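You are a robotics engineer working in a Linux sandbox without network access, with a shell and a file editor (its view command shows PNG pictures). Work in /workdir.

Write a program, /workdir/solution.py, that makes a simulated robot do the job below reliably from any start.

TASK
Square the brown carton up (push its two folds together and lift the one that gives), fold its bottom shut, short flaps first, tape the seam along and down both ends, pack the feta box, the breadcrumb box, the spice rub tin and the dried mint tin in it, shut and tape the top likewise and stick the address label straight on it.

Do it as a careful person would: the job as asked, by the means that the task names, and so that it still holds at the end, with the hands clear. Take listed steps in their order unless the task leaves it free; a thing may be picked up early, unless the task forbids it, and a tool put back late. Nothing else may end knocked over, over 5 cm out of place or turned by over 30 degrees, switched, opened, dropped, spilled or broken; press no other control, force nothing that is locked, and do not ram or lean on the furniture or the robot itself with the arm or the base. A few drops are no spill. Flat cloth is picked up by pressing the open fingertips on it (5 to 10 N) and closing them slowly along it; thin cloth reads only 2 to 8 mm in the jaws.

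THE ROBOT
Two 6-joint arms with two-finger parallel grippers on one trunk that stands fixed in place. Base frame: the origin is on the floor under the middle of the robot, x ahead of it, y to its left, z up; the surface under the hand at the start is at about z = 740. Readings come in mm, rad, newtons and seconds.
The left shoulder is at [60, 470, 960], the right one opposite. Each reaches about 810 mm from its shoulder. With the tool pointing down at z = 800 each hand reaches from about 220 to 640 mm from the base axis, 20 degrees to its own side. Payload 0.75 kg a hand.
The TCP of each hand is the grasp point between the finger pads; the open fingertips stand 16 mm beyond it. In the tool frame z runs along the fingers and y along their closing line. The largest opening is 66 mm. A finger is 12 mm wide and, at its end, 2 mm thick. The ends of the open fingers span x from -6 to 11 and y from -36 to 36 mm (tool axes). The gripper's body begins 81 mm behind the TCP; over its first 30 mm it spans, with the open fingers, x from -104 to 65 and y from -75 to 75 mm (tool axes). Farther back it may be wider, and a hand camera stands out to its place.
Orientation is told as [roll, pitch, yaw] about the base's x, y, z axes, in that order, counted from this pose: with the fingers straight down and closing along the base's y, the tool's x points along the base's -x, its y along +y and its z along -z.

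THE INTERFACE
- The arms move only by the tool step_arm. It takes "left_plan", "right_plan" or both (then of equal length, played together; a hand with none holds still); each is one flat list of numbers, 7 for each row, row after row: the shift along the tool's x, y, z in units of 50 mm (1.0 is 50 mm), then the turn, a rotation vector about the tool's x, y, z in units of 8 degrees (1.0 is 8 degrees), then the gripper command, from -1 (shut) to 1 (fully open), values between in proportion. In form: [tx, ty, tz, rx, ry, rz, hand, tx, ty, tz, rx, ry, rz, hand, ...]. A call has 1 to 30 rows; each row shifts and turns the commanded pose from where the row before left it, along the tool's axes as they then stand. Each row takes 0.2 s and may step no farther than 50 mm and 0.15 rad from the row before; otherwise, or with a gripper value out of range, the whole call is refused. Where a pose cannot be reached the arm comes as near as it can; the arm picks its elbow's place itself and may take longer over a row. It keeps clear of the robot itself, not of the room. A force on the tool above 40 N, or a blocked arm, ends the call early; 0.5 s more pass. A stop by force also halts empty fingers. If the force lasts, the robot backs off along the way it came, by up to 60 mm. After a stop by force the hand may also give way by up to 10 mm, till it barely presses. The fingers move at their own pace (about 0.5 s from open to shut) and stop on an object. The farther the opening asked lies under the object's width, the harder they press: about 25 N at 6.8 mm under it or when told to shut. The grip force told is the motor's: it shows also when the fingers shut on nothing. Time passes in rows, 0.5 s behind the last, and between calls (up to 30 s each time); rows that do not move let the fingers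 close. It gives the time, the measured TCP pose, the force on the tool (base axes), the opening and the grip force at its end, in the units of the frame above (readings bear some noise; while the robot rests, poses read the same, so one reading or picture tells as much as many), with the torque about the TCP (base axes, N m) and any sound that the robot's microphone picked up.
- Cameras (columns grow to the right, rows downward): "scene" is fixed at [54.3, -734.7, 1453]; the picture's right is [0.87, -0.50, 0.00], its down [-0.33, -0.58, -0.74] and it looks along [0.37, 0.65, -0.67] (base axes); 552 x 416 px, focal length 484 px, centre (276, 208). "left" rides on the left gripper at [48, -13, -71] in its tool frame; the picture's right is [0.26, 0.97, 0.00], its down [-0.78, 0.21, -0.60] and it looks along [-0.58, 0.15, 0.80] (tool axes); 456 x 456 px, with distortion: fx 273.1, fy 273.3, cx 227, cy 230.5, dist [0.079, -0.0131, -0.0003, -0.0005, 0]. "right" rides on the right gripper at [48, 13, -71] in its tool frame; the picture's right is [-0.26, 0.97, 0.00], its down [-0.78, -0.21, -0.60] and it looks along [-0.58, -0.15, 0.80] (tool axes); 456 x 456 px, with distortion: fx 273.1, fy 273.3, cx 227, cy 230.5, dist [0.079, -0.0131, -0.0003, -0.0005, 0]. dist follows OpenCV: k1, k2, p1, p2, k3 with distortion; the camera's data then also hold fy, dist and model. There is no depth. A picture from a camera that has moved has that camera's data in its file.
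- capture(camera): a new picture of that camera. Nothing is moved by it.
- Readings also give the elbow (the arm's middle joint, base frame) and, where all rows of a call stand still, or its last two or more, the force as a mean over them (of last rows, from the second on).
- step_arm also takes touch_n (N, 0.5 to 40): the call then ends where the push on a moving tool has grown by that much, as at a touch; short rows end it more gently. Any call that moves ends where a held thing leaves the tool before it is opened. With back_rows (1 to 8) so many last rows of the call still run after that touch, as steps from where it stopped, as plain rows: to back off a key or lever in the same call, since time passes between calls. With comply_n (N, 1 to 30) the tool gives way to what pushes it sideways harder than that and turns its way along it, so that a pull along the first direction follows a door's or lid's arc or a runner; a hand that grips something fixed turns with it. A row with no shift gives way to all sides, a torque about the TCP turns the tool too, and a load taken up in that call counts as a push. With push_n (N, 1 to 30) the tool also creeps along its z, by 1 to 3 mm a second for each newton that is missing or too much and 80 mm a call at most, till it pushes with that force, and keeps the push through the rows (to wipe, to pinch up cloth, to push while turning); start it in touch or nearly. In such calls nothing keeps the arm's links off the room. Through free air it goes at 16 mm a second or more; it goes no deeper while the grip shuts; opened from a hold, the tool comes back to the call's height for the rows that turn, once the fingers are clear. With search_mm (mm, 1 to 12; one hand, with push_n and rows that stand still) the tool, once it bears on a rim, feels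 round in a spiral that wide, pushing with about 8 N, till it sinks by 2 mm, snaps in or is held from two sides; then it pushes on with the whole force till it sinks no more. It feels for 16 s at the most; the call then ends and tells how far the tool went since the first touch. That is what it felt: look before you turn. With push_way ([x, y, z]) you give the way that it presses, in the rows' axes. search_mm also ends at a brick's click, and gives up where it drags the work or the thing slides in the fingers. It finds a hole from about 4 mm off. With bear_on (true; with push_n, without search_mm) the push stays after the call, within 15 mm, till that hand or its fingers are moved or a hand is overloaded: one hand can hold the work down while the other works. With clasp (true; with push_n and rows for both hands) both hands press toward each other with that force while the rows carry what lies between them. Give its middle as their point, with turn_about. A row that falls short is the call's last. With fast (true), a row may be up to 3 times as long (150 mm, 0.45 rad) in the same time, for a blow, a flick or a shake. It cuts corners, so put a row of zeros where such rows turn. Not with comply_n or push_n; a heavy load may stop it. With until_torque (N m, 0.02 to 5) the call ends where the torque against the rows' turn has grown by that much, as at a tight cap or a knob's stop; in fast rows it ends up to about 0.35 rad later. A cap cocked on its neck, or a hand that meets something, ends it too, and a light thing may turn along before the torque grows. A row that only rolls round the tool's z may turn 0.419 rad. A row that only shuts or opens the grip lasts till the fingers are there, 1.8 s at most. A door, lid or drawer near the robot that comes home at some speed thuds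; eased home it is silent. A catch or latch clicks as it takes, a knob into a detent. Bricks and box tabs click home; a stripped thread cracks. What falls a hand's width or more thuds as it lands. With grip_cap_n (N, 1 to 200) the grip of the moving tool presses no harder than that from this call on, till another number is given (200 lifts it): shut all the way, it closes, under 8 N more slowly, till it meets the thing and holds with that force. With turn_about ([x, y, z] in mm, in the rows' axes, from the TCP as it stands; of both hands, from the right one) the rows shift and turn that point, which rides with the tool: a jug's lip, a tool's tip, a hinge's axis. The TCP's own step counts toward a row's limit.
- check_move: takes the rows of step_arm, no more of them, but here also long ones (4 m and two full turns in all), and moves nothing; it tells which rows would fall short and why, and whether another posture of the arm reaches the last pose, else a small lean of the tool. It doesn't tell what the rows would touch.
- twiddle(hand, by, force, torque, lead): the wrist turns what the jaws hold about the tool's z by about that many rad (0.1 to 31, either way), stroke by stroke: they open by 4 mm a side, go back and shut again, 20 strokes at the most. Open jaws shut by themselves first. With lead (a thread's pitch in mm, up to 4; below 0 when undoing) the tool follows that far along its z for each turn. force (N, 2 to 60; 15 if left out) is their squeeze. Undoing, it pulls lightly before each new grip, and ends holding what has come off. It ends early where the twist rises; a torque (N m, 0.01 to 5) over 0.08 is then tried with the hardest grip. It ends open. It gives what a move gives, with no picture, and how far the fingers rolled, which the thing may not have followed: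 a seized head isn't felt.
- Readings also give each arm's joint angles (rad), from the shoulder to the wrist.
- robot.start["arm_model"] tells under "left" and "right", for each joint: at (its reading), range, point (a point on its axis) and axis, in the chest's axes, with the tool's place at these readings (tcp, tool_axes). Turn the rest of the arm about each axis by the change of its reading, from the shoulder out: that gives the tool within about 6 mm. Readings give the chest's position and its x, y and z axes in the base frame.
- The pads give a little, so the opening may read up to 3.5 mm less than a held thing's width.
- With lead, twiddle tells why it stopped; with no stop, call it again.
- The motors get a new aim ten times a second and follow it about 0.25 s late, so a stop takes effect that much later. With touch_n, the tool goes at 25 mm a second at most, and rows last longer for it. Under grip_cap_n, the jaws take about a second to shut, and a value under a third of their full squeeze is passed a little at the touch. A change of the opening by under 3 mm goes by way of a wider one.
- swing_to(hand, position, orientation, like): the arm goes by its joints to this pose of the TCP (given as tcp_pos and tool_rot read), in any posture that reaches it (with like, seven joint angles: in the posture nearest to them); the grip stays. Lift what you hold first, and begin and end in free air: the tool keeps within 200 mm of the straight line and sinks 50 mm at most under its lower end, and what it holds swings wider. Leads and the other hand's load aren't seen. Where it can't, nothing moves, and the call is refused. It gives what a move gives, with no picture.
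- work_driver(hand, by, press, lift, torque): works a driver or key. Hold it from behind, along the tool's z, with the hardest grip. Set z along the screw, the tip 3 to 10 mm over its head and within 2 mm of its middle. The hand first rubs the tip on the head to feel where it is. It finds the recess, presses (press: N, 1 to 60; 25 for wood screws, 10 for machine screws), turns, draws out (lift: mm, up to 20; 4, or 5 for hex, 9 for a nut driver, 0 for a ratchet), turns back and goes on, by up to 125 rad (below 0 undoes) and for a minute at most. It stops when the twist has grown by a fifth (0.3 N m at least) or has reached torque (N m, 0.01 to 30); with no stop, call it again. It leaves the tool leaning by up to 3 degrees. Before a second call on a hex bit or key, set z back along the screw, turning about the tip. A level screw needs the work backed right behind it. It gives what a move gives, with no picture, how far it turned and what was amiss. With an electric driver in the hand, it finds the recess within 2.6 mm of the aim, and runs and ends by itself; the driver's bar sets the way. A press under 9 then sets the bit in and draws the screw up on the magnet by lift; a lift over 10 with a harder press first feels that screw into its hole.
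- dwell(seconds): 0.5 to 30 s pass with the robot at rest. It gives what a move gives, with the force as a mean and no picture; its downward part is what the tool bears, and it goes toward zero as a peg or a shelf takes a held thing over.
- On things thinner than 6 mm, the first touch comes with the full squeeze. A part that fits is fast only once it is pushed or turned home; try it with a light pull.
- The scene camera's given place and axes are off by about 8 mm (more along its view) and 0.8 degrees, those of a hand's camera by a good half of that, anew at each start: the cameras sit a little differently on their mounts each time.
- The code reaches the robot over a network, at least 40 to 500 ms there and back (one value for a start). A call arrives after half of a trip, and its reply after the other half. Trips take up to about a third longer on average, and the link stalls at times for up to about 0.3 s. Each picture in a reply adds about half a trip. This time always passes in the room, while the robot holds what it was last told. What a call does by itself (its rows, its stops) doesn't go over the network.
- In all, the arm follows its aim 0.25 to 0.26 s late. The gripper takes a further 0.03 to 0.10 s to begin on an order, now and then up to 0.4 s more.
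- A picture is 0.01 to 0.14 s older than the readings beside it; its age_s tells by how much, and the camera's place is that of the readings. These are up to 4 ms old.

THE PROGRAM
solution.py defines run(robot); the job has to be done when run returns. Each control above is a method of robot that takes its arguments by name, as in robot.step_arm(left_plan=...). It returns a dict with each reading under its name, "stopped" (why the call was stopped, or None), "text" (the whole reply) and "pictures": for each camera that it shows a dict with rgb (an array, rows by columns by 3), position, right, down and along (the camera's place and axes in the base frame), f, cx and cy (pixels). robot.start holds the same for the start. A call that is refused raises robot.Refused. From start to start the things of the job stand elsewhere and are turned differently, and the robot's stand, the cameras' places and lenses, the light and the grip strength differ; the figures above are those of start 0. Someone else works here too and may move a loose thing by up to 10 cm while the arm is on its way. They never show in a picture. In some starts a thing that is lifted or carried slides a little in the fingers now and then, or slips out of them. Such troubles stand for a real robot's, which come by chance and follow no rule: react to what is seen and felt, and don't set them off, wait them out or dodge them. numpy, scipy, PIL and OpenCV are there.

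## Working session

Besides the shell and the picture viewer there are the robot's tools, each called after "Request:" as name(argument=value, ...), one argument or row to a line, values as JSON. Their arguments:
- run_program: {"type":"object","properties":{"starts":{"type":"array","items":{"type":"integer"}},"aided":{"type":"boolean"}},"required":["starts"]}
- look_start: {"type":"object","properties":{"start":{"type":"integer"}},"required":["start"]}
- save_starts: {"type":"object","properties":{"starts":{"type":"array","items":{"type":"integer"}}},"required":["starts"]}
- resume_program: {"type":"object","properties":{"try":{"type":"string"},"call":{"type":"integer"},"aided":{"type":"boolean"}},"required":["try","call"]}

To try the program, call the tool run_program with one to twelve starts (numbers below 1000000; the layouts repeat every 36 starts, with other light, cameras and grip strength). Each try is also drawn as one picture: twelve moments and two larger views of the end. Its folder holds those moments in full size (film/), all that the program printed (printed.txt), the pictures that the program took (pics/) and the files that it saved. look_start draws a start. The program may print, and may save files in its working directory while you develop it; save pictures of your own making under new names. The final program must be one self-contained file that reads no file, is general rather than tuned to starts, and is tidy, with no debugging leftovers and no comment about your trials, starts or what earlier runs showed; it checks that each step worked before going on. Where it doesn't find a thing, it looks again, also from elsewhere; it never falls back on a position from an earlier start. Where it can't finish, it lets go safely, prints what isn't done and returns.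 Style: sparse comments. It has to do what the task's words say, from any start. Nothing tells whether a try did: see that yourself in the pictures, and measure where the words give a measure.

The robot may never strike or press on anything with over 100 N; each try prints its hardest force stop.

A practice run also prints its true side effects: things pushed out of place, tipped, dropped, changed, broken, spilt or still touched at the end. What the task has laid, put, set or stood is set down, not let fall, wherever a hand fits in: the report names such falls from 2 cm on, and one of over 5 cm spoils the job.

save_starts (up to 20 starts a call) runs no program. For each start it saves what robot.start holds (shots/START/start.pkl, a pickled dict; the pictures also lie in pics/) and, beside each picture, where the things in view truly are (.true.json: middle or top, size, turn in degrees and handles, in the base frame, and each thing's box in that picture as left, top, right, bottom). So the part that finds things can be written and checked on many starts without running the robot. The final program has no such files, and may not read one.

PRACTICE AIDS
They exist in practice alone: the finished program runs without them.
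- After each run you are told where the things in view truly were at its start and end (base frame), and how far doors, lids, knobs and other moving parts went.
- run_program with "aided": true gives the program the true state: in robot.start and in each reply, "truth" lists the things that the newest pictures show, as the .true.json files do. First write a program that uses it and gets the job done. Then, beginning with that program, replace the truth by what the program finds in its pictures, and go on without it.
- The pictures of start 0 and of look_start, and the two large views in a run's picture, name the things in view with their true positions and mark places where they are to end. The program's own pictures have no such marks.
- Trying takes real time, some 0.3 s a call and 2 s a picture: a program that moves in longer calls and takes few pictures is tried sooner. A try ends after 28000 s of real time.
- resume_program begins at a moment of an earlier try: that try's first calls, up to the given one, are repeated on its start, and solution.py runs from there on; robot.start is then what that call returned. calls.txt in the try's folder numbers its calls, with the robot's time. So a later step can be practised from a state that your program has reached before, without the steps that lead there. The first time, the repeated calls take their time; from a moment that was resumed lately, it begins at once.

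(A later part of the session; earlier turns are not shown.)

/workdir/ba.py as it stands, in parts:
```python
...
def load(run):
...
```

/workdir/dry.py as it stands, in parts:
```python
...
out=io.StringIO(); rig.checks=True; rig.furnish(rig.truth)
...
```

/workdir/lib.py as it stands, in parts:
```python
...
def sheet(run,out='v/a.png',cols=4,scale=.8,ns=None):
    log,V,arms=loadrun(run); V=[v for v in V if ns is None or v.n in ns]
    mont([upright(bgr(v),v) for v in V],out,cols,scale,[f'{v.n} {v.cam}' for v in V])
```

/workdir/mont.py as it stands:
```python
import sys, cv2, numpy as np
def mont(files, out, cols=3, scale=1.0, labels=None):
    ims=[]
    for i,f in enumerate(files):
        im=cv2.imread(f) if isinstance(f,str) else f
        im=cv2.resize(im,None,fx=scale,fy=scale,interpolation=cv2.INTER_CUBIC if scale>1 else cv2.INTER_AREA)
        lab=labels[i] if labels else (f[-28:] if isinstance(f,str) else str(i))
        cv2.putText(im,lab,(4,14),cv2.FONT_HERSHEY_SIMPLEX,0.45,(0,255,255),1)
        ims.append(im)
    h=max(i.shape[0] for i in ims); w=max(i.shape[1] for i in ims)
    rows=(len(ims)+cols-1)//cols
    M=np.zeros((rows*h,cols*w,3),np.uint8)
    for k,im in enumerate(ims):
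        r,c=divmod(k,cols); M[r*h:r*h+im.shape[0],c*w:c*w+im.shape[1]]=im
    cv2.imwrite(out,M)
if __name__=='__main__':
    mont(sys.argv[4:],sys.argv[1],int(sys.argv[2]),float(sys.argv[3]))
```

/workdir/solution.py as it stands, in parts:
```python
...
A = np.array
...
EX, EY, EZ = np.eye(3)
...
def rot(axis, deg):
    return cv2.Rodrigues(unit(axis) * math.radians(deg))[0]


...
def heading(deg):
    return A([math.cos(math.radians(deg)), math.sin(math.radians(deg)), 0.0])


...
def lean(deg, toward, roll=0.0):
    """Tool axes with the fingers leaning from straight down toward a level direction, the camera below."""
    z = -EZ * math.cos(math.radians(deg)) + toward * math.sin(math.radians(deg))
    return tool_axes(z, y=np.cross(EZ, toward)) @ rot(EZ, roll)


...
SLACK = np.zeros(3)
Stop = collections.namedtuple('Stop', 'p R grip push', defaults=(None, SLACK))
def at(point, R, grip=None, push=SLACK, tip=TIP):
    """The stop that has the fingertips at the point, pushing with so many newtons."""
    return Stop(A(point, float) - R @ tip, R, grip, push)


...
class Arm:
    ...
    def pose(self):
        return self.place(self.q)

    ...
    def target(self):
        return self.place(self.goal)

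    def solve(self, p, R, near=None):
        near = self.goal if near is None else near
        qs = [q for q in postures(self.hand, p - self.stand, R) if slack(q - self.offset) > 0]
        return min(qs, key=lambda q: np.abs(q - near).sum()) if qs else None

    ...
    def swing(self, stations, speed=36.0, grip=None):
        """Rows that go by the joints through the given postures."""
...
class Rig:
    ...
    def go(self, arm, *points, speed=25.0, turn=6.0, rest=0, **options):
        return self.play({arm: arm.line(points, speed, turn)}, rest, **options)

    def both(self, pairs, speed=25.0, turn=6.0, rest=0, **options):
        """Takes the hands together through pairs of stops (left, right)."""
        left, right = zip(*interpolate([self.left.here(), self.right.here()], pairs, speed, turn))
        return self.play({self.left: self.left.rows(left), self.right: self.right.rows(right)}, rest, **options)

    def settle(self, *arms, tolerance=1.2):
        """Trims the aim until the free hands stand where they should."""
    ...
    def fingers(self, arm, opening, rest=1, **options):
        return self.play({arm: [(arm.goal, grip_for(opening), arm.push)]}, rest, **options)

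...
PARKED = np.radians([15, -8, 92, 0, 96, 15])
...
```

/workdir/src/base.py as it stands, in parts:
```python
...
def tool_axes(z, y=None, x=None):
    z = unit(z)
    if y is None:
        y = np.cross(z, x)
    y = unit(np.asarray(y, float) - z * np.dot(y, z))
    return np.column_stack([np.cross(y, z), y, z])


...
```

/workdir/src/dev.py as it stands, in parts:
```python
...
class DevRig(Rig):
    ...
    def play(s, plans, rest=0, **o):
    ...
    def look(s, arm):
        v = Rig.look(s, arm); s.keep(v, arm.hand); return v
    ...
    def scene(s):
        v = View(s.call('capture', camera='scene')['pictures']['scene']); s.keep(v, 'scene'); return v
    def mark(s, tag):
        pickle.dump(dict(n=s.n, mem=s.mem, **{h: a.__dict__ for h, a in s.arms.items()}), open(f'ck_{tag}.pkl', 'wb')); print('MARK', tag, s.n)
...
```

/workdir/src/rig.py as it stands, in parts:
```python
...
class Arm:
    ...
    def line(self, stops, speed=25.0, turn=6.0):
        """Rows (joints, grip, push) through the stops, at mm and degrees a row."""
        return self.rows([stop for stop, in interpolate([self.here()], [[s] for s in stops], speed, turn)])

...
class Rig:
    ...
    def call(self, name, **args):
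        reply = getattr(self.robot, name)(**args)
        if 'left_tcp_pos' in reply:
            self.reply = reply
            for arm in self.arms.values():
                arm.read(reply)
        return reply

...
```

View /workdir/v/a.png

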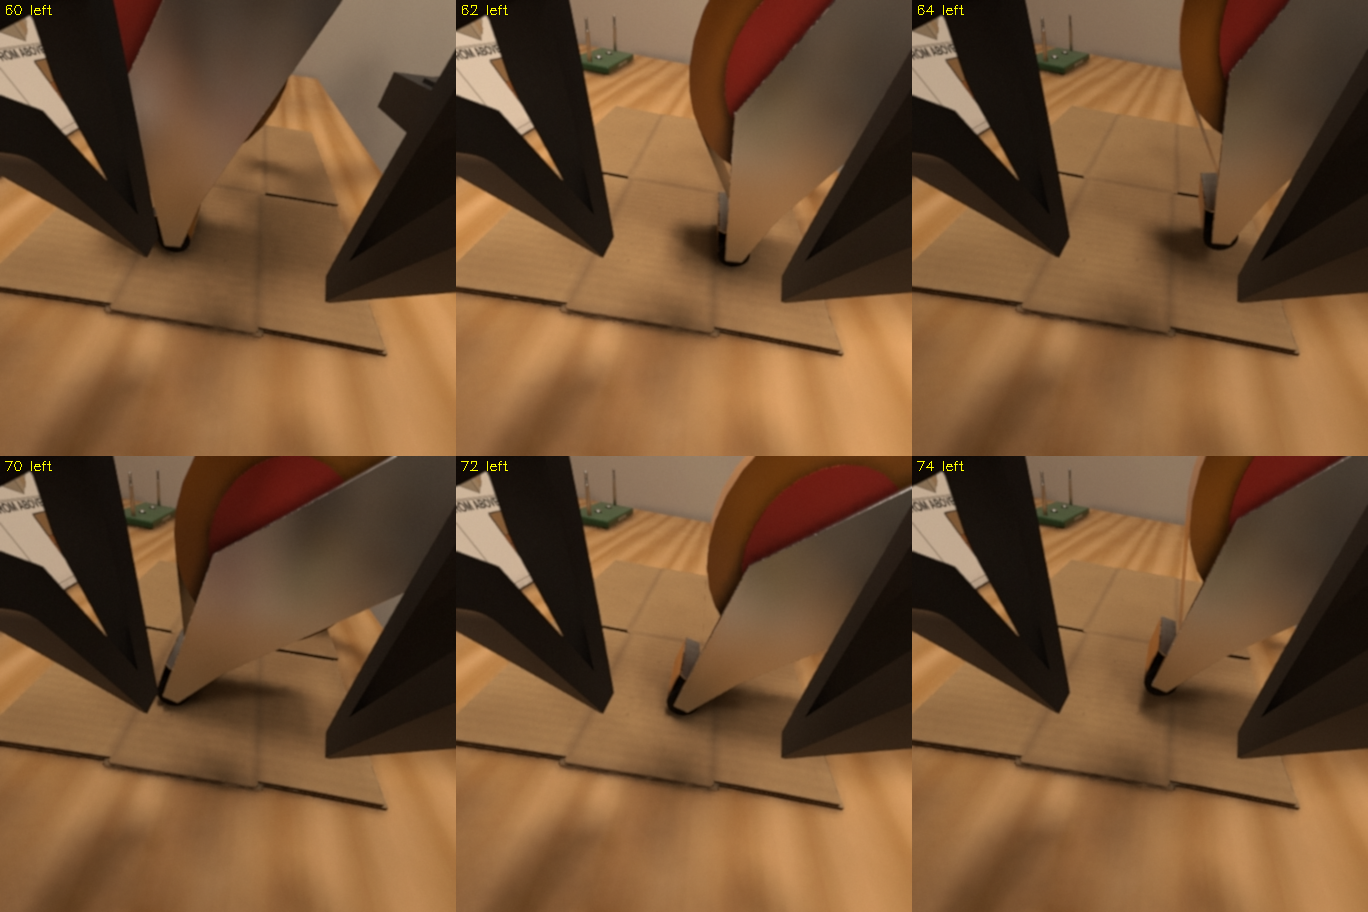

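```bash
cd /workdir && ls runs/015_start25; sed -n '/^RESUME/,$p' runs/015_start25/solution.py 2>/dev/null | head -40; python3 -c "
import pickle
m=pickle.load(open('runs/028_start25/ck_short.pkl','rb'))['mem']; print(m['T']['red tape gun'])"
```

```text
calls.txt
ck_gun.pkl
ck_laid.pkl
film
film.png
log.pkl
pics
printed.txt
solution.py
RESUME='/workdir/runs/014_start25/ck_gun.pkl'
ROLLER=A([141,-47.5,0]); G=(rot(EY,35.5)@np.diag([-1.,1,-1])).T; GRIP=-G@A([-49,15.5,25])
def gunpose(P,t,g):
    g=math.radians(g); gx=-EZ*math.cos(g)+t*math.sin(g); gz=np.cross(EZ,t); Rg=np.column_stack([gx,np.cross(gz,gx),gz])
    return A(P,float)+Rg@(GRIP-ROLLER),Rg@G
def experiment(rig):
    L,Rr=rig.left,rig.right
    t=rig.mem['T']['red tape gun']; Rg=rot(EZ,t['yaw']); p=A(t['centre'])+Rg@GRIP; R=Rg@G
    def tell(tag,arm=Rr):
        rig.look(arm); T={t['name']:t for t in rig.log[-1][3]['truth']}; g=T.get('red tape gun'); p,R=Rr.pose
        print(rig.n,tag,g and ((R.T@(A(g['centre'])-p)).round(),(R.T@(A(g['handles'][0])-p)).round(),g['tilt']),'e',(p-Rr.target[0]).round(0),np.degrees(rotvec(R@Rr.target[1].T)).round(1),'F',Rr.force.round(0),Rr.opening,rig.reply['right_gripper_force'],T.get('brown carton',{}).get('centre'),[n for n in T if 'tape' in n and 'gun' not in n])
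    t=rot(EZ,150)@EX; P=A([520,-300,752.5+12]); print(G,GRIP)
    rig.go(Rr,gunpose(P+EZ*20,t,-20),speed=12,turn=3); rig.settle(Rr); tell('near',L); rig.mark('gun')
    rig.go(Rr,gunpose(P-EZ*4,t,-20),speed=4); tell('press',L)
    for s in (30,80,140):
        rig.go(Rr,gunpose(P-EZ*4+t*s,t,-20),speed=8); tell(s,L)
    rig.mark('laid')
    rig.go(Rr,gunpose(P+EZ*25+t*170,t,-20),speed=8); tell('up',L)
    for g in (10,35,55):
        rig.go(Rr,gunpose(P+EZ*35+t*(175+g*.3),t,g),speed=12,turn=3); tell(g,L)
    rig.go(Rr,gunpose(P+EZ*80+t*200,t,55),speed=8); tell('away',L)
{'name': 'red tape gun', 'centre': [442.0, -570.0, 769.0], 'size': [307.0, 125.0, 58.0], 'yaw': 0.0, 'tilt': 0, 'foot_top_z': [740.0, 798.0], 'handles': [[348.0, -587.0, 769.0]]}
```

```bash
cd /workdir && cat > hdr.py <<'E'
MID=A([3.75,0,15.5])
ROLLER=A([141,-47.5,0]); G=(rot(EY,35.5)@np.diag([-1.,1,-1])).T; GRIP=-G@A([-49,15.5,25])
def gunpose(P,t,g,push=SLACK):
    g=math.radians(g); gx=-EZ*math.cos(g)+t*math.sin(g); gz=np.cross(EZ,t); Rg=np.column_stack([gx,np.cross(gz,gx),gz])
    return Stop(A(P,float)+Rg@(GRIP-ROLLER),Rg@G,None,push)
def teller(rig):
    L,Rr=rig.left,rig.right
    def tell(tag,look=None):
        rig.look(look) if look else rig.scene()
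        TT={t['name']:t for t in rig.log[-1][3]['truth']}; T={n[13:]:t for n,t in TT.items() if 'brown carton' in n}; g=TT.get('red tape gun'); p,R=Rr.pose
        print(rig.n,tag,*[f"{''.join(w[:2] if i==0 else w[0] for i,w in enumerate(n.split()))}={t['now']:.0f}" for n,t in sorted(T.items()) if 'now' in t and 'top' not in n and 'wall' not in n],*[(t['centre'],t['yaw'],t['tilt']) for n,t in T.items() if n==''],'e',(L.pose[0]-L.target[0]).round(0),(Rr.pose[0]-Rr.target[0]).round(0),*([(R.T@(A(g['centre'])-p)).round(),(R.T@(A(g['handles'][0])-p)).round()] if g and Rr.grip<0 and np.linalg.norm(g['centre']-p)<100 else []),*[t for n,t in TT.items() if 'tape' in n and 'gun' not in n])
    return tell
E
cat > exp12.py <<'E'
RESUME='/workdir/runs/028_start25/ck_short.pkl'
def experiment(rig):
    L,Rr=rig.left,rig.right; tell=teller(rig)
    C=A([424.5,-131.5,922]); e=heading(-62); n=np.cross(EZ,e)
    rig.both([tuple(Stop(a.target[0]+EZ*90,a.target[1]) for a in (L,Rr))])
    def long(a,r=58,off=7,up=0):
        a=math.radians(a); out=[]
        for s in (-1,1):
            i=s*n; p=C+s*e*28-i*80+r*(EZ*math.cos(a)+i*math.sin(a))+off*(EZ*math.sin(a)-i*math.cos(a))+EZ*up
            out.append(at(p,lean(42,-s*e,0),-1))
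        return out
    rig.both([long(0,58,30,60),long(0,58,25)],20)
    for b in (30,60,90): rig.both([long(a,58,np.interp(a,[0,90],[9,3])) for a in range(b-30,b+1,10)],10); tell(b)
    rig.both([long(a,58,9) for a in range(80,19,-10)],10); tell('released')
    rig.both([long(20,58,20,80)]); p,R=Rr.target; rig.go(Rr,Stop(p+e*120,R)); rig.mark('long')
    RL=lean(45,e); hold=C-e*70
    rig.go(L,at(hold+EZ*100,RL,1),at(hold+EZ*60,RL)); rig.go(L,at(hold+EZ*3.5,RL),at(hold+EZ*3.5,RL,push=-EZ*8),speed=8); tell('held')
    t=rig.mem['T']['red tape gun']; Rg=rot(EZ,t['yaw']); p=A(t['centre'])+Rg@(GRIP+EZ*2); R=Rg@G
    rig.play({Rr:Rr.swing([Rr.solve(p+EZ*200,R,PARKED)],grip=.6)}); rig.go(Rr,Stop(p+EZ*40,R)); rig.settle(Rr); rig.go(Rr,Stop(p,R),speed=10); rig.settle(Rr); rig.fingers(Rr,0)
    Rr.load=(0.45,G.T@(A([20,0,0])-GRIP)); rig.go(Rr,Stop(p+EZ*250,R),speed=15); tell('lifted',Rr)
    P=C+e*135+EZ*15.5; s=gunpose(P+EZ*40+e*20,-e,-20); rig.play({Rr:Rr.swing([Rr.solve(s.p,s.R)],speed=20)}); rig.settle(Rr); tell('near',L); rig.mark('gun')
    P=C+e*100+EZ*15.5
    rig.go(Rr,gunpose(P+EZ*20,-e,-30),gunpose(P,-e,-30),gunpose(P,-e,-30,-EZ*10),speed=8); tell('press',L)
    rig.go(Rr,gunpose(P-e*80,-e,-30,-EZ*10),speed=8); tell('rolled',L); tell('s')
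    rig.go(Rr,gunpose(P-e*80+EZ*40,-e,-30),speed=8); tell('up',L); tell('s')
E
cat > mk.sh <<'E'
#!/bin/bash
cd /workdir; cat $(for f in base cam body rig calib see job; do [ -f src/$f.py ] && echo src/$f.py; done) src/dev.py hdr.py $1 > solution.py; python3 -m py_compile solution.py
E
./mk.sh exp12.py && python3 dry.py
```

```text
dry ok 115 calls 59 sCHK 84 n=4
CHK 85 n=11 l:reach=2@6
CHK 86 n=8
CHK 88 n=7
CHK 90 n=7
CHK 92 n=14
CHK 94 n=4 l:lim=5@3 l:reach=-1@3
CHK 95 n=5
CHK 96 n=6
CHK 97 n=10
CHK 99 n=18
CHK 100 n=7
CHK 101 n=4 r:gun=-4@3 r:table=4@3
CHK 102 n=1 r:gun=-10@0 r:table=4@0
CHK 103 n=17 r:gun=-10@0
CHK 105 n=57 r:lim=8@56
CHK 108 n=17 r:lim=12@0
CHK 110 n=10
CHK 113 n=5
```

Request:
resume_program(
  try="028_start25",
  call=83,
  aided=true,
)

```text
start 25: the program ran to its end; ended at 222 s after 38 calls; force stops 1, the hardest at 40 N; side effects: kit carton left bottom is still touched; kit gun is still touched; kit carton back bottom is still touched; picture: runs/029_start25/film.png
truly, at the start (base frame, mm): brown carton middle [460.0, -163.0, 742.0], turned -90.0 degrees; feta box middle [443.0, 239.0, 766.0], turned -92.0 degrees; brown carton inside top [415.0, -163.0, 823.0], turned -90.0 degrees; breadcrumb box middle [347.0, 243.0, 768.0], turned -92.0 degrees; spice rub tin middle [439.0, 129.0, 767.0], turned 178.0 degrees; dried mint tin middle [343.0, 133.0, 769.0], turned 178.0 degrees; address label middle [581.0, 60.0, 815.0], turned -90.0 degrees; goods board middle [393.0, 193.0, 744.0], turned 178.0 degrees; brown carton left bottom flap middle [372.0, -128.0, 748.0], turned to 0.0 degrees (shut 90.0, open 0.0); brown carton front bottom flap middle [368.0, -163.0, 742.0], turned to 0.0 degrees (shut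 90.0, open 0.0); brown carton left wall middle [459.0, -128.0, 748.0], turned to 2.0 degrees (shut 90.0, open 0.0); label feeder middle [607.0, 60.0, 777.0], turned -90.0 degrees; brown carton back bottom flap middle [369.0, -323.0, 751.0], turned to 0.0 degrees (shut 90.0, open 0.0); brown carton right bottom flap middle [373.0, -358.0, 745.0], turned to -0.0 degrees (shut 90.0, open 0.0); brown carton back wall middle [460.0, -323.0, 751.0], turned to 178.0 degrees (shut 90.0, open 0.0); brown carton left top flap middle [547.0, -127.0, 748.0], turned to 0.0 degrees (shut 90.0, open 0.0)
truly, at the end (base frame, mm): brown carton middle [358.0, -156.0, 871.0], turned -53.0 degrees; feta box middle [443.0, 239.0, 766.0], turned -92.0 degrees; breadcrumb box middle [347.0, 243.0, 768.0], turned -92.0 degrees; brown carton left bottom flap middle [377.0, -47.0, 930.0], turned to 72.4 degrees (shut 90.0, open 0.0); red tape gun middle [422.0, -129.0, 1125.0], turned -57.0 degrees; brown carton front bottom flap middle [360.0, -156.0, 963.0], turned to 1.2 degrees (shut 90.0, open 0.0); brown carton back bottom flap middle [490.0, -62.0, 962.0], turned to 2.8 degrees (shut 90.0, open 0.0); brown carton back wall middle [491.0, -61.0, 871.0], turned to 91.9 degrees (shut 90.0, open 0.0); brown carton right bottom flap middle [473.0, -169.0, 927.0], turned to 76.4 degrees (shut 90.0, open 0.0); brown carton right wall middle [496.0, -201.0, 871.0], turned to 88.1 degrees (shut 90.0, open 0.0); brown carton front top flap middle [358.0, -157.0, 780.0], turned to -0.5 degrees (shut 90.0, open 0.0); brown carton right top flap middle [495.0, -202.0, 784.0], turned to 0.3 degrees (shut 90.0, open 0.0); label feeder middle [607.0, 60.0, 777.0], turned -90.0 degrees; goods board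 middle [393.0, 193.0, 744.0], turned 178.0 degrees; carton leaflet middle [762.0, -260.0, 873.0], turned -90.0 degrees
truly, parts that move: brown carton left bottom flap turns from 90 (shut) to 0 (open) degrees: 0 at the start, 0 to 105.8 on the way, 72.4 at the end; brown carton front bottom flap turns from 90 (shut) to 0 (open) degrees: 0 at the start, -0.1 to 3.8 on the way, 1.2 at the end; brown carton left wall turns from 90 (shut) to 0 (open) degrees: 2 at the start, 2 to 91.7 on the way, 88.2 at the end; brown carton back bottom flap turns from 90 (shut) to 0 (open) degrees: 0 at the start, 0 to 6 on the way, 2.8 at the end; brown carton right bottom flap turns from 90 (shut) to 0 (open) degrees: -0 at the start, -0 to 136 on the way, 76.4 at the end; brown carton back wall turns from 90 (shut) to 0 (open) degrees: 178 at the start, 88.3 to 178 on the way, 91.9 at the end; brown carton left top flap turns from 90 (shut) to 0 (open) degrees: 0 at the start, -0.8 to 0 on the way, -0.7 at the end; brown carton right wall turns from 90 (shut) to 0 (open) degrees: 90 at the start, 88.1 to 91.7 on the way, 88.1 at the end
87 30 babf=6 frbf=4 lebf=58 ribf=73 ([377.0, -180.0, 871.0], -43.0, 90) e [29. 23. -3.] [-2. -7.  4.]
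89 60 babf=6 frbf=4 lebf=58 ribf=73 ([397.0, -169.0, 870.0], -40.0, 91) e [65. 51. 16.] [-2. -6. 22.]
90 STOP stopped in row 4 (right hand): the force on the tool passed its limit at 40 N (the readings are from after the stop); the commanded pose is now the measured one
91 90 babf=4 frbf=3 lebf=58 ribf=72 ([404.0, -172.0, 873.0], -37.0, 91) e [0. 0. 0.] [0. 0. 0.]
92 STOP stopped in row 12 (left hand): the arm was blocked (hand on something outside); the commanded pose is now the measured one
93 released babf=5 frbf=4 lebf=58 ribf=72 ([409.0, -167.0, 872.0], -36.0, 90) e [0. 0. 0.] [0. 0. 0.]
MARK long 95
98 held babf=2 frbf=1 lebf=64 ribf=72 ([408.0, -169.0, 871.0], -35.0, 90) e [-1. -2. 25.] [-1. -0.  5.]
109 lifted babf=2 frbf=1 lebf=65 ribf=72 ([409.0, -168.0, 872.0], -35.0, 90) e [-3. -2. 23.] [-2.  1. -0.] [-48.  16.  30.] [ 26.  -2. -26.]
113 near babf=2 frbf=1 lebf=65 ribf=72 ([409.0, -168.0, 872.0], -35.0, 90) e [-3. -2. 23.] [-1. -0. -0.] [-50.  18.  29.] [ 25.   2. -27.]
MARK gun 113
115 press babf=2 frbf=2 lebf=65 ribf=72 ([410.0, -167.0, 871.0], -35.0, 90) e [-1. -1. 23.] [  6.  -9. -10.] [-49.  21.  27.] [ 24.  -2. -30.]
117 rolled babf=3 frbf=1 lebf=72 ribf=95 ([358.0, -156.0, 871.0], -53.0, 90) e [ 1. -0. 20.] [  1.  -0. -10.] [-53.  20.  28.] [ 21.  -0. -30.]
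118 s babf=3 frbf=1 lebf=72 ribf=95 ([358.0, -156.0, 871.0], -53.0, 90) e [ 1. -0. 20.] [  1.  -0. -10.] [-53.  20.  28.] [ 21.  -0. -30.]
120 up babf=3 frbf=1 lebf=72 ribf=76 ([358.0, -156.0, 871.0], -53.0, 90) e [ 1. -0. 20.] [-2. -1.  3.] [-51.  21.  28.] [ 22.   0. -30.]
121 s babf=3 frbf=1 lebf=72 ribf=76 ([358.0, -156.0, 871.0], -53.0, 90) e [ 1. -0. 20.] [-2. -1.  3.] [-51.  21.  28.] [ 22.   0. -30.]
```

```bash
cd /workdir && python3 -c "
from lib import *
sheet('029',cols=3,scale=.85,ns=[87,89,91,113,117,120])"
```

```text
(no output)
```

View /workdir/v/a.png

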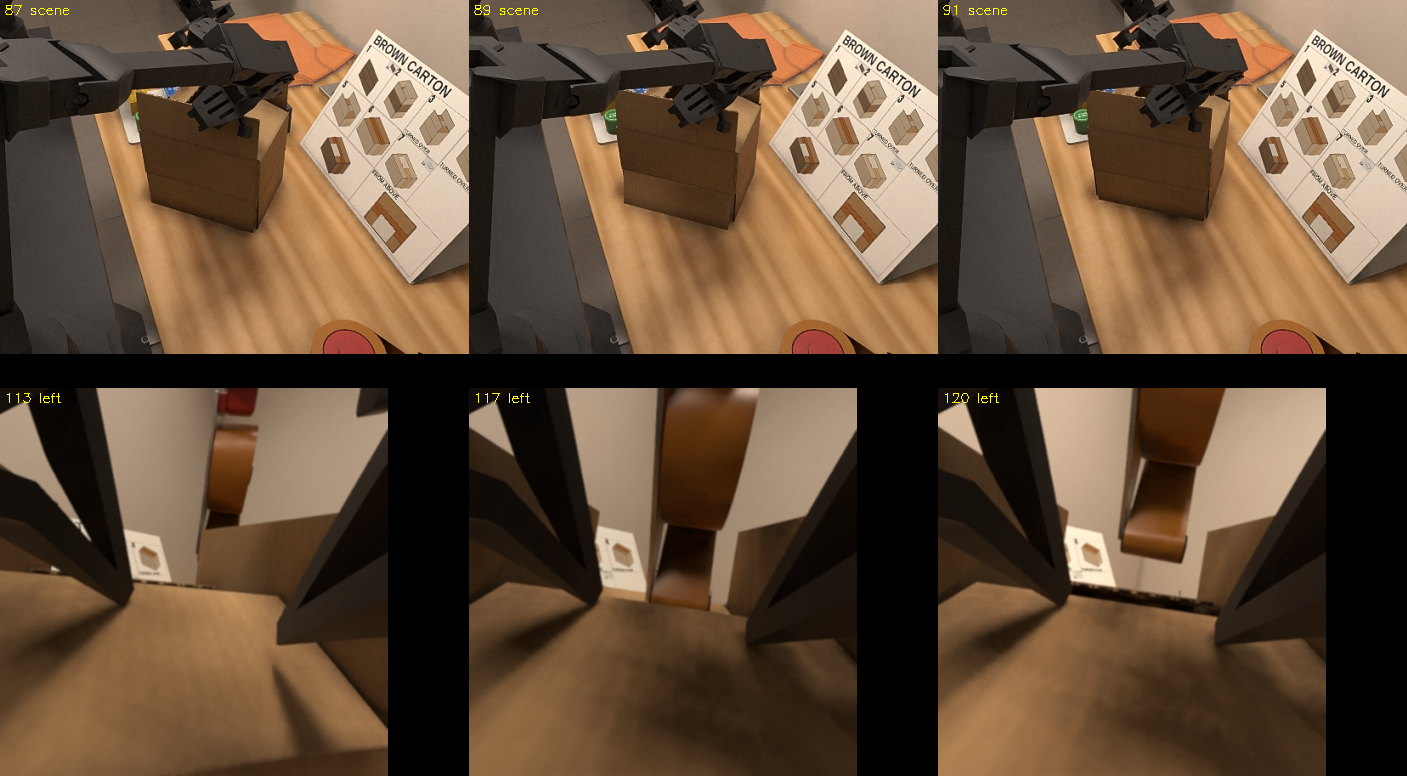

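```bash
cd /workdir
cat > exp13.py <<'E'
RESUME='/workdir/runs/028_start25/ck_stands.pkl'
def experiment(rig):
    L,Rr=rig.left,rig.right; tell=teller(rig)
    C=A([424.5,-130.5,917.5]); e=heading(-62); n=np.cross(EZ,e)
    def spot(s,a,r,off):
        a=math.radians(a); i=-s*e; return C+s*e*115+r*(EZ*math.cos(a)+i*math.sin(a))+off*(EZ*math.sin(a)-i*math.cos(a))
    def left(a,off=4): return at(spot(-1,a,np.interp(a,[0,90,115],[60,45,40]),off),lean(np.interp(a,[0,115],[45,38]),e),-1)
    RV=tool_axes(-EZ,x=-n); side=-n*25
    def right(a,off=4,up=0): return at(spot(1,a,64,off)-e*34+side+EZ*up,RV,1,tip=MID)
    p,R=Rr.target; rig.go(Rr,Stop(p+e*60+EZ*100,R)); s=right(0,25,70)
    rig.play({Rr:Rr.swing([Rr.solve(s.p,s.R,PARKED)],grip=1),L:L.line([left(0,45),left(0,20)])}); rig.settle(L,Rr); rig.go(Rr,right(0,25)); print(np.degrees(Rr.goal))
    rig.go(L,*[left(a) for a in range(0,31,10)],speed=10); tell('left alone')
    rig.go(Rr,*[right(a) for a in range(0,31,10)],speed=10); tell('right')
    rig.both([(left(a*1.1),right(a)) for a in range(35,106,10)],10); tell('both',Rr)
    hold=at(C+side-EZ*13,RV,1,tip=MID); rig.go(Rr,hold,speed=5); rig.settle(Rr); tell('centre',Rr)
    p,R=L.target; rig.go(L,Stop(p-e*25+EZ*25,R),Stop(p-e*70+EZ*70,R),speed=6); tell('one hand',Rr); rig.mark('held')
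    def long(s,a,r=58,off=7,up=0,x=-60):
        a=math.radians(a); i=-s*n; return at(C+EZ*4.5+e*x-i*80+r*(EZ*math.cos(a)+i*math.sin(a))+off*(EZ*math.sin(a)-i*math.cos(a))+EZ*up,lean(50,e),-1)
    rig.go(L,long(1,0,58,30,0,-150),long(1,0,58,25))
    for b in (20,50,90): rig.go(L,*[long(1,a,58,np.interp(a,[0,90],[9,3])) for a in range(b//10*10-(20 if b==20 else 30),b+1,10)],speed=10); tell(b,Rr)
    p,R=Rr.target; rig.go(Rr,Stop(p+EZ*130,R),speed=12); tell('out',Rr)
    rig.go(L,*[long(1,a,58,9) for a in range(80,19,-10)],speed=10); tell('released'); rig.mark('first')
E
./mk.sh exp13.py && python3 dry.py
```

```text
dry ok 99 calls 37 sCHK 76 n=5 r:lim=10@4
CHK 77 n=15 l:sing=12@4 r:lim=12@0
CHK 78 n=3
CHK 79 n=7
CHK 81 n=9
CHK 83 n=15
CHK 85 n=4
CHK 87 n=17
CHK 89 n=9
CHK 90 n=6
CHK 92 n=7
CHK 94 n=8 hands=8@2
CHK 96 n=11 hands=1@4
CHK 98 n=14 hands=13@4
```

Request:
resume_program(
  try="028_start25",
  call=75,
  aided=true,
)

```text
start 25: the program ran to its end; ended at 180 s after 28 calls; force stops 0; side effects: none; picture: runs/030_start25/film.png
truly, at the start (base frame, mm): brown carton middle [460.0, -163.0, 742.0], turned -90.0 degrees; feta box middle [443.0, 239.0, 766.0], turned -92.0 degrees; brown carton inside top [415.0, -163.0, 823.0], turned -90.0 degrees; breadcrumb box middle [347.0, 243.0, 768.0], turned -92.0 degrees; spice rub tin middle [439.0, 129.0, 767.0], turned 178.0 degrees; dried mint tin middle [343.0, 133.0, 769.0], turned 178.0 degrees; address label middle [581.0, 60.0, 815.0], turned -90.0 degrees; goods board middle [393.0, 193.0, 744.0], turned 178.0 degrees; brown carton left bottom flap middle [372.0, -128.0, 748.0], turned to 0.0 degrees (shut 90.0, open 0.0); brown carton front bottom flap middle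 [368.0, -163.0, 742.0], turned to 0.0 degrees (shut 90.0, open 0.0); brown carton left wall middle [459.0, -128.0, 748.0], turned to 2.0 degrees (shut 90.0, open 0.0); label feeder middle [607.0, 60.0, 777.0], turned -90.0 degrees; brown carton back bottom flap middle [369.0, -323.0, 751.0], turned to 0.0 degrees (shut 90.0, open 0.0); brown carton right bottom flap middle [373.0, -358.0, 745.0], turned to -0.0 degrees (shut 90.0, open 0.0); brown carton back wall middle [460.0, -323.0, 751.0], turned to 178.0 degrees (shut 90.0, open 0.0); brown carton left top flap middle [547.0, -127.0, 748.0], turned to 0.0 degrees (shut 90.0, open 0.0)
truly, at the end (base frame, mm): brown carton middle [313.0, -203.0, 871.0], turned -47.0 degrees; brown carton inside top [373.0, -147.0, 916.0], turned -47.0 degrees; breadcrumb box middle [347.0, 243.0, 768.0], turned -92.0 degrees; spice rub tin middle [439.0, 129.0, 767.0], turned 178.0 degrees; dried mint tin middle [343.0, 133.0, 769.0], turned 178.0 degrees; address label middle [581.0, 60.0, 815.0], turned -90.0 degrees; brown carton back bottom flap middle [433.0, -96.0, 963.0], turned to 4.6 degrees (shut 90.0, open 0.0); brown carton back wall middle [436.0, -94.0, 871.0], turned to 91.1 degrees (shut 90.0, open 0.0); brown carton right bottom flap middle [428.0, -205.0, 931.0], turned to 71.6 degrees (shut 90.0, open 0.0); brown carton front bottom flap middle [312.0, -203.0, 963.0], turned to -1.3 degrees (shut 90.0, open 0.0); brown carton left bottom flap middle [319.0, -89.0, 937.0], turned to 62.4 degrees (shut 90.0, open 0.0); brown carton left wall middle [295.0, -62.0, 871.0], turned to 88.9 degrees (shut 90.0, open 0.0); brown carton right wall middle [454.0, -234.0, 871.0], turned to 88.9 degrees (shut 90.0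, open 0.0); brown carton back top flap middle [436.0, -93.0, 780.0], turned to -1.2 degrees (shut 90.0, open 0.0); brown carton left top flap middle [295.0, -62.0, 784.0], turned to 0.0 degrees (shut 90.0, open 0.0); label feeder middle [607.0, 60.0, 777.0], turned -90.0 degrees
truly, parts that move: brown carton left bottom flap turns from 90 (shut) to 0 (open) degrees: 0 at the start, 0 to 110.6 on the way, 62.4 at the end; brown carton front bottom flap turns from 90 (shut) to 0 (open) degrees: 0 at the start, -3.9 to 0.1 on the way, -1.3 at the end; brown carton left wall turns from 90 (shut) to 0 (open) degrees: 2 at the start, 2 to 91.7 on the way, 88.9 at the end; brown carton back bottom flap turns from 90 (shut) to 0 (open) degrees: 0 at the start, -4 to 16.8 on the way, 4.6 at the end; brown carton right bottom flap turns from 90 (shut) to 0 (open) degrees: -0 at the start, -0 to 103.1 on the way, 71.6 at the end; brown carton back wall turns from 90 (shut) to 0 (open) degrees: 178 at the start, 88.3 to 178 on the way, 91.1 at the end; brown carton left top flap turns from 90 (shut) to 0 (open) degrees: 0 at the start, 0 to 0 on the way, 0 at the end; brown carton right wall turns from 90 (shut) to 0 (open) degrees: 90 at the start, 77.7 to 91.7 on the way, 88.9 at the end
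[31.08 20.75 73.28  0.   85.97  3.08]
83 left alone babf=0 frbf=0 lebf=4 ribf=2 ([364.0, -191.0, 871.0], -62.0, 90) e [-0.  1. -2.] [ 2. -2. -2.]
85 right babf=-4 frbf=-1 lebf=17 ribf=28 ([350.0, -164.0, 872.0], -64.0, 90) e [ 0.  2. -5.] [  8. -11.  -0.]
87 both babf=-2 frbf=-3 lebf=111 ribf=101 ([350.0, -164.0, 871.0], -65.0, 90) e [ 1. -3.  9.] [ 1. -1.  4.]
90 centre babf=-2 frbf=-4 lebf=108 ribf=102 ([343.0, -156.0, 871.0], -65.0, 90) e [ 0. -2.  6.] [-0.  0.  1.]
92 one hand babf=-1 frbf=-4 lebf=78 ribf=103 ([342.0, -154.0, 871.0], -64.0, 90) e [ 1.  0. -6.] [-2.  3. -0.]
MARK held 92
95 20 babf=11 frbf=-2 lebf=74 ribf=103 ([336.0, -162.0, 871.0], -59.0, 90) e [ 9.  8. -7.] [-2.  3.  0.]
97 50 babf=17 frbf=-1 lebf=73 ribf=103 ([329.0, -171.0, 871.0], -55.0, 90) e [16. 11.  2.] [-2.  3.  1.]
99 90 babf=16 frbf=-1 lebf=73 ribf=103 ([317.0, -189.0, 870.0], -49.0, 90) e [12.  3. 24.] [-1.  2. -0.]
101 out babf=12 frbf=-1 lebf=67 ribf=88 ([315.0, -198.0, 871.0], -48.0, 90) e [ 9.  2. 12.] [-3.  4. -3.]
103 released babf=5 frbf=-1 lebf=62 ribf=72 ([313.0, -203.0, 871.0], -47.0, 90) e [ -0.   2. -11.] [-3.  4. -2.]
MARK first 103
```

```bash
cd /workdir
cat > exp13.py <<'E'
RESUME='/workdir/runs/028_start25/ck_stands.pkl'
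def experiment(rig):
    L,Rr=rig.left,rig.right; tell=teller(rig)
    C=A([424.5,-130.5,917.5]); e=heading(-62); n=np.cross(EZ,e)
    def spot(s,a,r,off):
        a=math.radians(a); i=-s*e; return C+s*e*115+r*(EZ*math.cos(a)+i*math.sin(a))+off*(EZ*math.sin(a)-i*math.cos(a))
    def left(a,off=4,r=None,push=0): return at(spot(-1,a,r or np.interp(a,[0,60,100],[55,48,45]),off),lean(np.interp(a,[0,100],[45,58]),e),-1,-EZ*push,tip=A([9,0,15.5]))
    RV=tool_axes(-EZ,x=-n); side=-n*10
    def right(a,off=4,up=0): return at(spot(1,a,np.interp(a,[0,60,100],[62,66,70]),off)-e*34+side+EZ*up,RV,1,tip=MID)
    p,R=Rr.target; rig.go(Rr,Stop(p+e*60+EZ*100,R)); s=right(0,25,70)
    rig.play({Rr:Rr.swing([Rr.solve(s.p,s.R,PARKED)],grip=1),L:L.line([left(0,45),left(0,22)])}); rig.settle(L,Rr); rig.go(Rr,right(0,20))
    rig.both([(left(a,np.interp(a,[0,90],[12,4])),right(a,np.interp(a,[0,90],[11,4]))) for a in range(0,101,10)],10); tell('both',Rr)
    rig.go(L,left(100,push=6),speed=3); tell('anchored',Rr)
    hold=at(C+side-EZ*13,RV,1,tip=MID); rig.go(Rr,hold,speed=5); rig.settle(Rr); tell('centre',Rr)
    p,R=L.target; rig.go(L,Stop(p+EZ*12,R),Stop(p-e*25+EZ*40,R),Stop(p-e*70+EZ*70,R),speed=6); tell('one hand',Rr); rig.mark('held')
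    def long(s,a,r=62,off=7,up=0,x=-45):
        a=math.radians(a); i=-s*n; return at(C+EZ*4.5+e*x-i*80+r*(EZ*math.cos(a)+i*math.sin(a))+off*(EZ*math.sin(a)-i*math.cos(a))+EZ*up,lean(58,heading(-75)),-1)
    rig.go(L,long(1,0,58,30,0,-150),long(1,0,58,25))
    for b in (20,40,60): rig.go(L,*[long(1,a,60,np.interp(a,[0,90],[9,3])) for a in range(b-20,b+1,10)],speed=10); tell(b,Rr)
    rig.mark('sixty')
E
./mk.sh exp13.py && python3 dry.py
```

```text
dry ok 93 calls 28 sCHK 76 n=5 r:lim=10@4
CHK 77 n=15 l:sing=12@4 r:lim=11@0
CHK 78 n=3
CHK 79 n=21 l:sing=4@20
CHK 81 n=2 l:sing=4@0
CHK 83 n=3
CHK 85 n=19 l:sing=5@0
CHK 87 n=10 l:sing=12@0
CHK 88 n=6
CHK 90 n=5 hands=13@4
CHK 92 n=5 hands=-1@4
```

```bash
cd /workdir && sed -i 's/\[45,58\]),e),-1,-EZ/[45,58]),heading(-47)),-1,-EZ/; s/lean(58,heading(-75))/lean(60,heading(-78))/; s/x=-45/x=-58/' exp13.py && ./mk.sh exp13.py && python3 dry.py
```

```text
Traceback (most recent call last):
  File "/workdir/dry.py", line 24, in <module>
    with contextlib.redirect_stdout(out): GG['experiment'](rig)
                                          ~~~~~~~~~~~~~~~~^^^^^
  File "solution.py", line 657, in experiment
    rig.play({Rr:Rr.swing([Rr.solve(s.p,s.R,PARKED)],grip=1),L:L.line([left(0,45),left(0,22)])}); rig.settle(L,Rr); rig.go(Rr,right(0,20))
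                                                               ~~~~~~^^^^^^^^^^^^^^^^^^^^^^^^^
  File "solution.py", line 295, in line
    return self.rows([stop for stop, in interpolate([self.here()], [[s] for s in stops], speed, turn)])
           ~~~~~~~~~^^^^^^^^^^^^^^^^^^^^^^^^^^^^^^^^^^^^^^^^^^^^^^^^^^^^^^^^^^^^^^^^^^^^^^^^^^^^^^^^^^^
  File "solution.py", line 302, in rows
    raise Failed(f'the {self.hand} arm cannot reach {np.round(stop.p)}')
Failed: the left arm cannot reach [348.   9. 935.]CHK 76 n=5 r:lim=10@4
```

```bash
cd /workdir && sed -i 's/heading(-47)/heading(-76)/' exp13.py && ./mk.sh exp13.py && python3 dry.py
```

```text
dry ok 93 calls 27 sCHK 76 n=5 r:lim=10@4
CHK 77 n=15 r:lim=11@0
CHK 78 n=3
CHK 79 n=21
CHK 81 n=2
CHK 83 n=3
CHK 85 n=19 hands=14@2
CHK 87 n=9
CHK 88 n=6
CHK 90 n=5
CHK 92 n=5 hands=7@4
```

Request:
resume_program(
  try="028_start25",
  call=75,
  aided=true,
)

```text
start 25: the program ran to its end; ended at 169 s after 22 calls; force stops 0; side effects: kit carton back bottom is still touched; kit carton right bottom is still touched; kit carton left bottom is still touched; picture: runs/031_start25/film.png
truly, at the start (base frame, mm): brown carton middle [460.0, -163.0, 742.0], turned -90.0 degrees; feta box middle [443.0, 239.0, 766.0], turned -92.0 degrees; brown carton inside top [415.0, -163.0, 823.0], turned -90.0 degrees; breadcrumb box middle [347.0, 243.0, 768.0], turned -92.0 degrees; spice rub tin middle [439.0, 129.0, 767.0], turned 178.0 degrees; dried mint tin middle [343.0, 133.0, 769.0], turned 178.0 degrees; address label middle [581.0, 60.0, 815.0], turned -90.0 degrees; goods board middle [393.0, 193.0, 744.0], turned 178.0 degrees; brown carton left bottom flap middle [372.0, -128.0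, 748.0], turned to 0.0 degrees (shut 90.0, open 0.0); brown carton front bottom flap middle [368.0, -163.0, 742.0], turned to 0.0 degrees (shut 90.0, open 0.0); brown carton left wall middle [459.0, -128.0, 748.0], turned to 2.0 degrees (shut 90.0, open 0.0); label feeder middle [607.0, 60.0, 777.0], turned -90.0 degrees; brown carton back bottom flap middle [369.0, -323.0, 751.0], turned to 0.0 degrees (shut 90.0, open 0.0); brown carton right bottom flap middle [373.0, -358.0, 745.0], turned to -0.0 degrees (shut 90.0, open 0.0); brown carton back wall middle [460.0, -323.0, 751.0], turned to 178.0 degrees (shut 90.0, open 0.0); brown carton left top flap middle [547.0, -127.0, 748.0], turned to 0.0 degrees (shut 90.0, open 0.0)
truly, at the end (base frame, mm): brown carton middle [329.0, -186.0, 871.0], turned -52.0 degrees; feta box middle [443.0, 239.0, 766.0], turned -92.0 degrees; brown carton inside top [393.0, -135.0, 916.0], turned -52.0 degrees; breadcrumb box middle [347.0, 243.0, 768.0], turned -92.0 degrees; brown carton back bottom flap middle [457.0, -93.0, 962.0], turned to 8.4 degrees (shut 90.0, open 0.0); brown carton right bottom flap middle [445.0, -197.0, 910.0], turned to 102.3 degrees (shut 90.0, open 0.0); brown carton back wall middle [461.0, -89.0, 871.0], turned to 92.4 degrees (shut 90.0, open 0.0); brown carton left bottom flap middle [347.0, -79.0, 919.0], turned to 88.6 degrees (shut 90.0, open 0.0); brown carton front bottom flap middle [329.0, -187.0, 963.0], turned to -1.3 degrees (shut 90.0, open 0.0); brown carton right wall middle [468.0, -229.0, 871.0], turned to 87.6 degrees (shut 90.0, open 0.0); brown carton left wall middle [323.0, -46.0, 871.0], turned to 87.6 degrees (shut 90.0, open 0.0); brown carton back top flap middle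 [462.0, -89.0, 780.0], turned to -1.0 degrees (shut 90.0, open 0.0); brown carton front top flap middle [331.0, -185.0, 780.0], turned to 3.1 degrees (shut 90.0, open 0.0); brown carton right top flap middle [468.0, -229.0, 784.0], turned to -0.0 degrees (shut 90.0, open 0.0); brown carton left top flap middle [323.0, -46.0, 784.0], turned to 0.0 degrees (shut 90.0, open 0.0); label feeder middle [607.0, 60.0, 777.0], turned -90.0 degrees
truly, parts that move: brown carton left bottom flap turns from 90 (shut) to 0 (open) degrees: 0 at the start, 0 to 112.4 on the way, 88.6 at the end; brown carton front bottom flap turns from 90 (shut) to 0 (open) degrees: 0 at the start, -1.5 to 0.1 on the way, -1.3 at the end; brown carton left wall turns from 90 (shut) to 0 (open) degrees: 2 at the start, 2 to 91.2 on the way, 87.6 at the end; brown carton back bottom flap turns from 90 (shut) to 0 (open) degrees: 0 at the start, -1.5 to 13 on the way, 8.4 at the end; brown carton right bottom flap turns from 90 (shut) to 0 (open) degrees: -0 at the start, -0 to 102.3 on the way, 102.3 at the end; brown carton back wall turns from 90 (shut) to 0 (open) degrees: 178 at the start, 88.8 to 178 on the way, 92.4 at the end; brown carton left top flap turns from 90 (shut) to 0 (open) degrees: 0 at the start, 0 to 0 on the way, 0 at the end; brown carton right wall turns from 90 (shut) to 0 (open) degrees: 91.2 at the start, 87.5 to 91.2 on the way, 87.6 at the end
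83 both babf=-2 frbf=-2 lebf=95 ribf=97 ([348.0, -160.0, 871.0], -64.0, 90) e [ 2. -0.  0.] [ 2. -4.  4.]
85 anchored babf=-2 frbf=-2 lebf=112 ribf=98 ([348.0, -160.0, 871.0], -64.0, 90) e [ -0.   2. -14.] [ 1. -3.  2.]
88 centre babf=-2 frbf=-2 lebf=112 ribf=102 ([348.0, -160.0, 871.0], -64.0, 90) e [ -0.   2. -15.] [0. 1. 0.]
90 one hand babf=-2 frbf=-2 lebf=94 ribf=102 ([348.0, -159.0, 871.0], -64.0, 90) e [ 1.  0. -6.] [0. 3. 0.]
MARK held 90
93 20 babf=8 frbf=-1 lebf=93 ribf=102 ([345.0, -164.0, 871.0], -60.0, 90) e [ 8.  7. -6.] [-0.  3.  1.]
95 40 babf=13 frbf=-1 lebf=92 ribf=102 ([343.0, -170.0, 871.0], -57.0, 90) e [14.  9.  0.] [-0.  3. -0.]
97 60 babf=8 frbf=-1 lebf=89 ribf=102 ([329.0, -186.0, 871.0], -52.0, 90) e [13.  8. -3.] [-1.  3. -0.]
MARK sixty 97
```

```bash
cd /workdir && python3 -c "
from lib import *
sheet('031',cols=3,scale=.85,ns=[90,93,97])
import cv2,glob
a=cv2.imread('v/a.png'); f=sorted(glob.glob('runs/031*/film/*')); print(f[-5:])
b=[cv2.imread(x) for x in f if 'scene' in x or True][-4:-2]; print([x.shape for x in b])
mont([a]+[np.hstack([cv2.resize(x,(690,520)) for x in b])],'v/a.png',1,1,['',''])"
```

```text
['runs/031_start25/film/07_158s.png', 'runs/031_start25/film/08_158s.png', 'runs/031_start25/film/09_168s.png', 'runs/031_start25/film/10_168s.png', 'runs/031_start25/film/11_169s.png']
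[(400, 640, 3), (400, 640, 3)]
```

View /workdir/v/a.png

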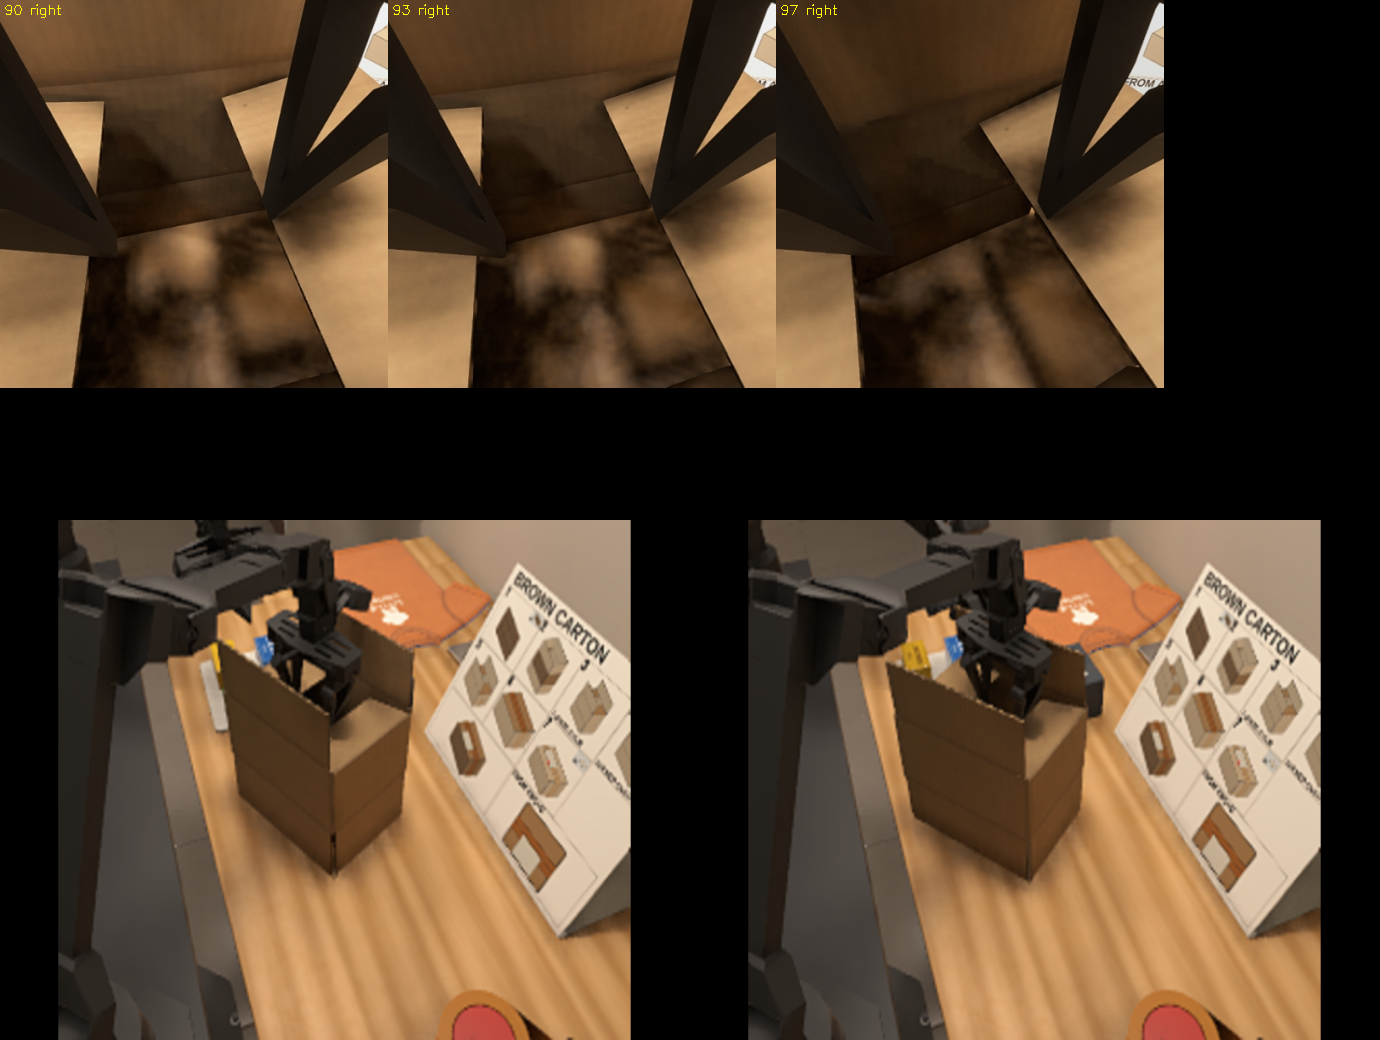

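```bash
cd /workdir && tail -12 runs/013*/printed.txt; cat > exp14.py <<'E'
RESUME='/workdir/runs/028_start25/ck_s90.pkl'
def experiment(rig):
    L,Rr=rig.left,rig.right; tell=teller(rig)
    top=A([424,-131,917.5]); e=heading(-62)
    def short(a,off=4):
        r=np.interp(a,[0,90,135],[60,45,30]); k=np.interp(a,[0,90,135],[42,34,27]); a=math.radians(a); out=[]
        for s,arm in ((-1,L),(1,Rr)):
            i=-s*e; p=top+s*e*115+r*(EZ*math.cos(a)+i*math.sin(a))+off*(EZ*math.sin(a)-i*math.cos(a))
            out.append(at(p,lean(k,i,0),-1,tip=A([6,0,15.5])))
        return out
    for hold in (0,5,20,30):
        rig.both([short(a) for a in range(90,136,5)],10); tell(f'down',Rr)
        if hold: rig.call('dwell',seconds=hold)
        rig.both([short(a,6) for a in range(125,44,-10)],8); tell(f'after {hold}',Rr)
    rig.call('dwell',seconds=10); tell('later',Rr); rig.mark('short')
E
./mk.sh exp14.py && python3 dry.py
```

```text
72 50 tilt 0 [458.0, -170.0, 742.0] 71.9 eL [-0. -1.  0.] eR [1. 0. 1.]
74 90 tilt 0 [458.0, -170.0, 742.0] 71.9 eL [-0. -1.  1.] eR [-1. -0. -1.]
77 pin l [ 330. -144.  759.] err [ 2.6 -4.6 12. ] [-0.9 -0.3 -0.1] F [-5. 12. 10.] op 0.0
MARK flap 80
82 30 15.8 58.6 [458.0, -171.0, 742.0] [-4. -3. 10.]
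84 back 3.8 58.7 [458.0, -171.0, 742.0] [-0. -1. -6.]
86 60 24.3 50.6 [470.0, -154.0, 745.0] [-15. -18.  22.]
88 back 9.2 53.6 [468.0, -156.0, 742.0] [ 0. -0. -5.]
90 90 41.3 44.4 [478.0, -141.0, 752.0] [-26. -18.  16.]
92 back 18.9 49.0 [497.0, -140.0, 744.0] [-0.  0. -6.]
96 held 20.2 46.6 [515.0, -139.0, 745.0] [-1. -2.  2.]
98 back 18.9 48.4 [514.0, -140.0, 744.0] [ 0.  0. -5.]
dry ok 99 calls 27 sCHK 79 n=10
CHK 81 n=13
CHK 83 n=13
CHK 86 n=13
CHK 88 n=13
CHK 91 n=13
CHK 93 n=13
CHK 96 n=13
```

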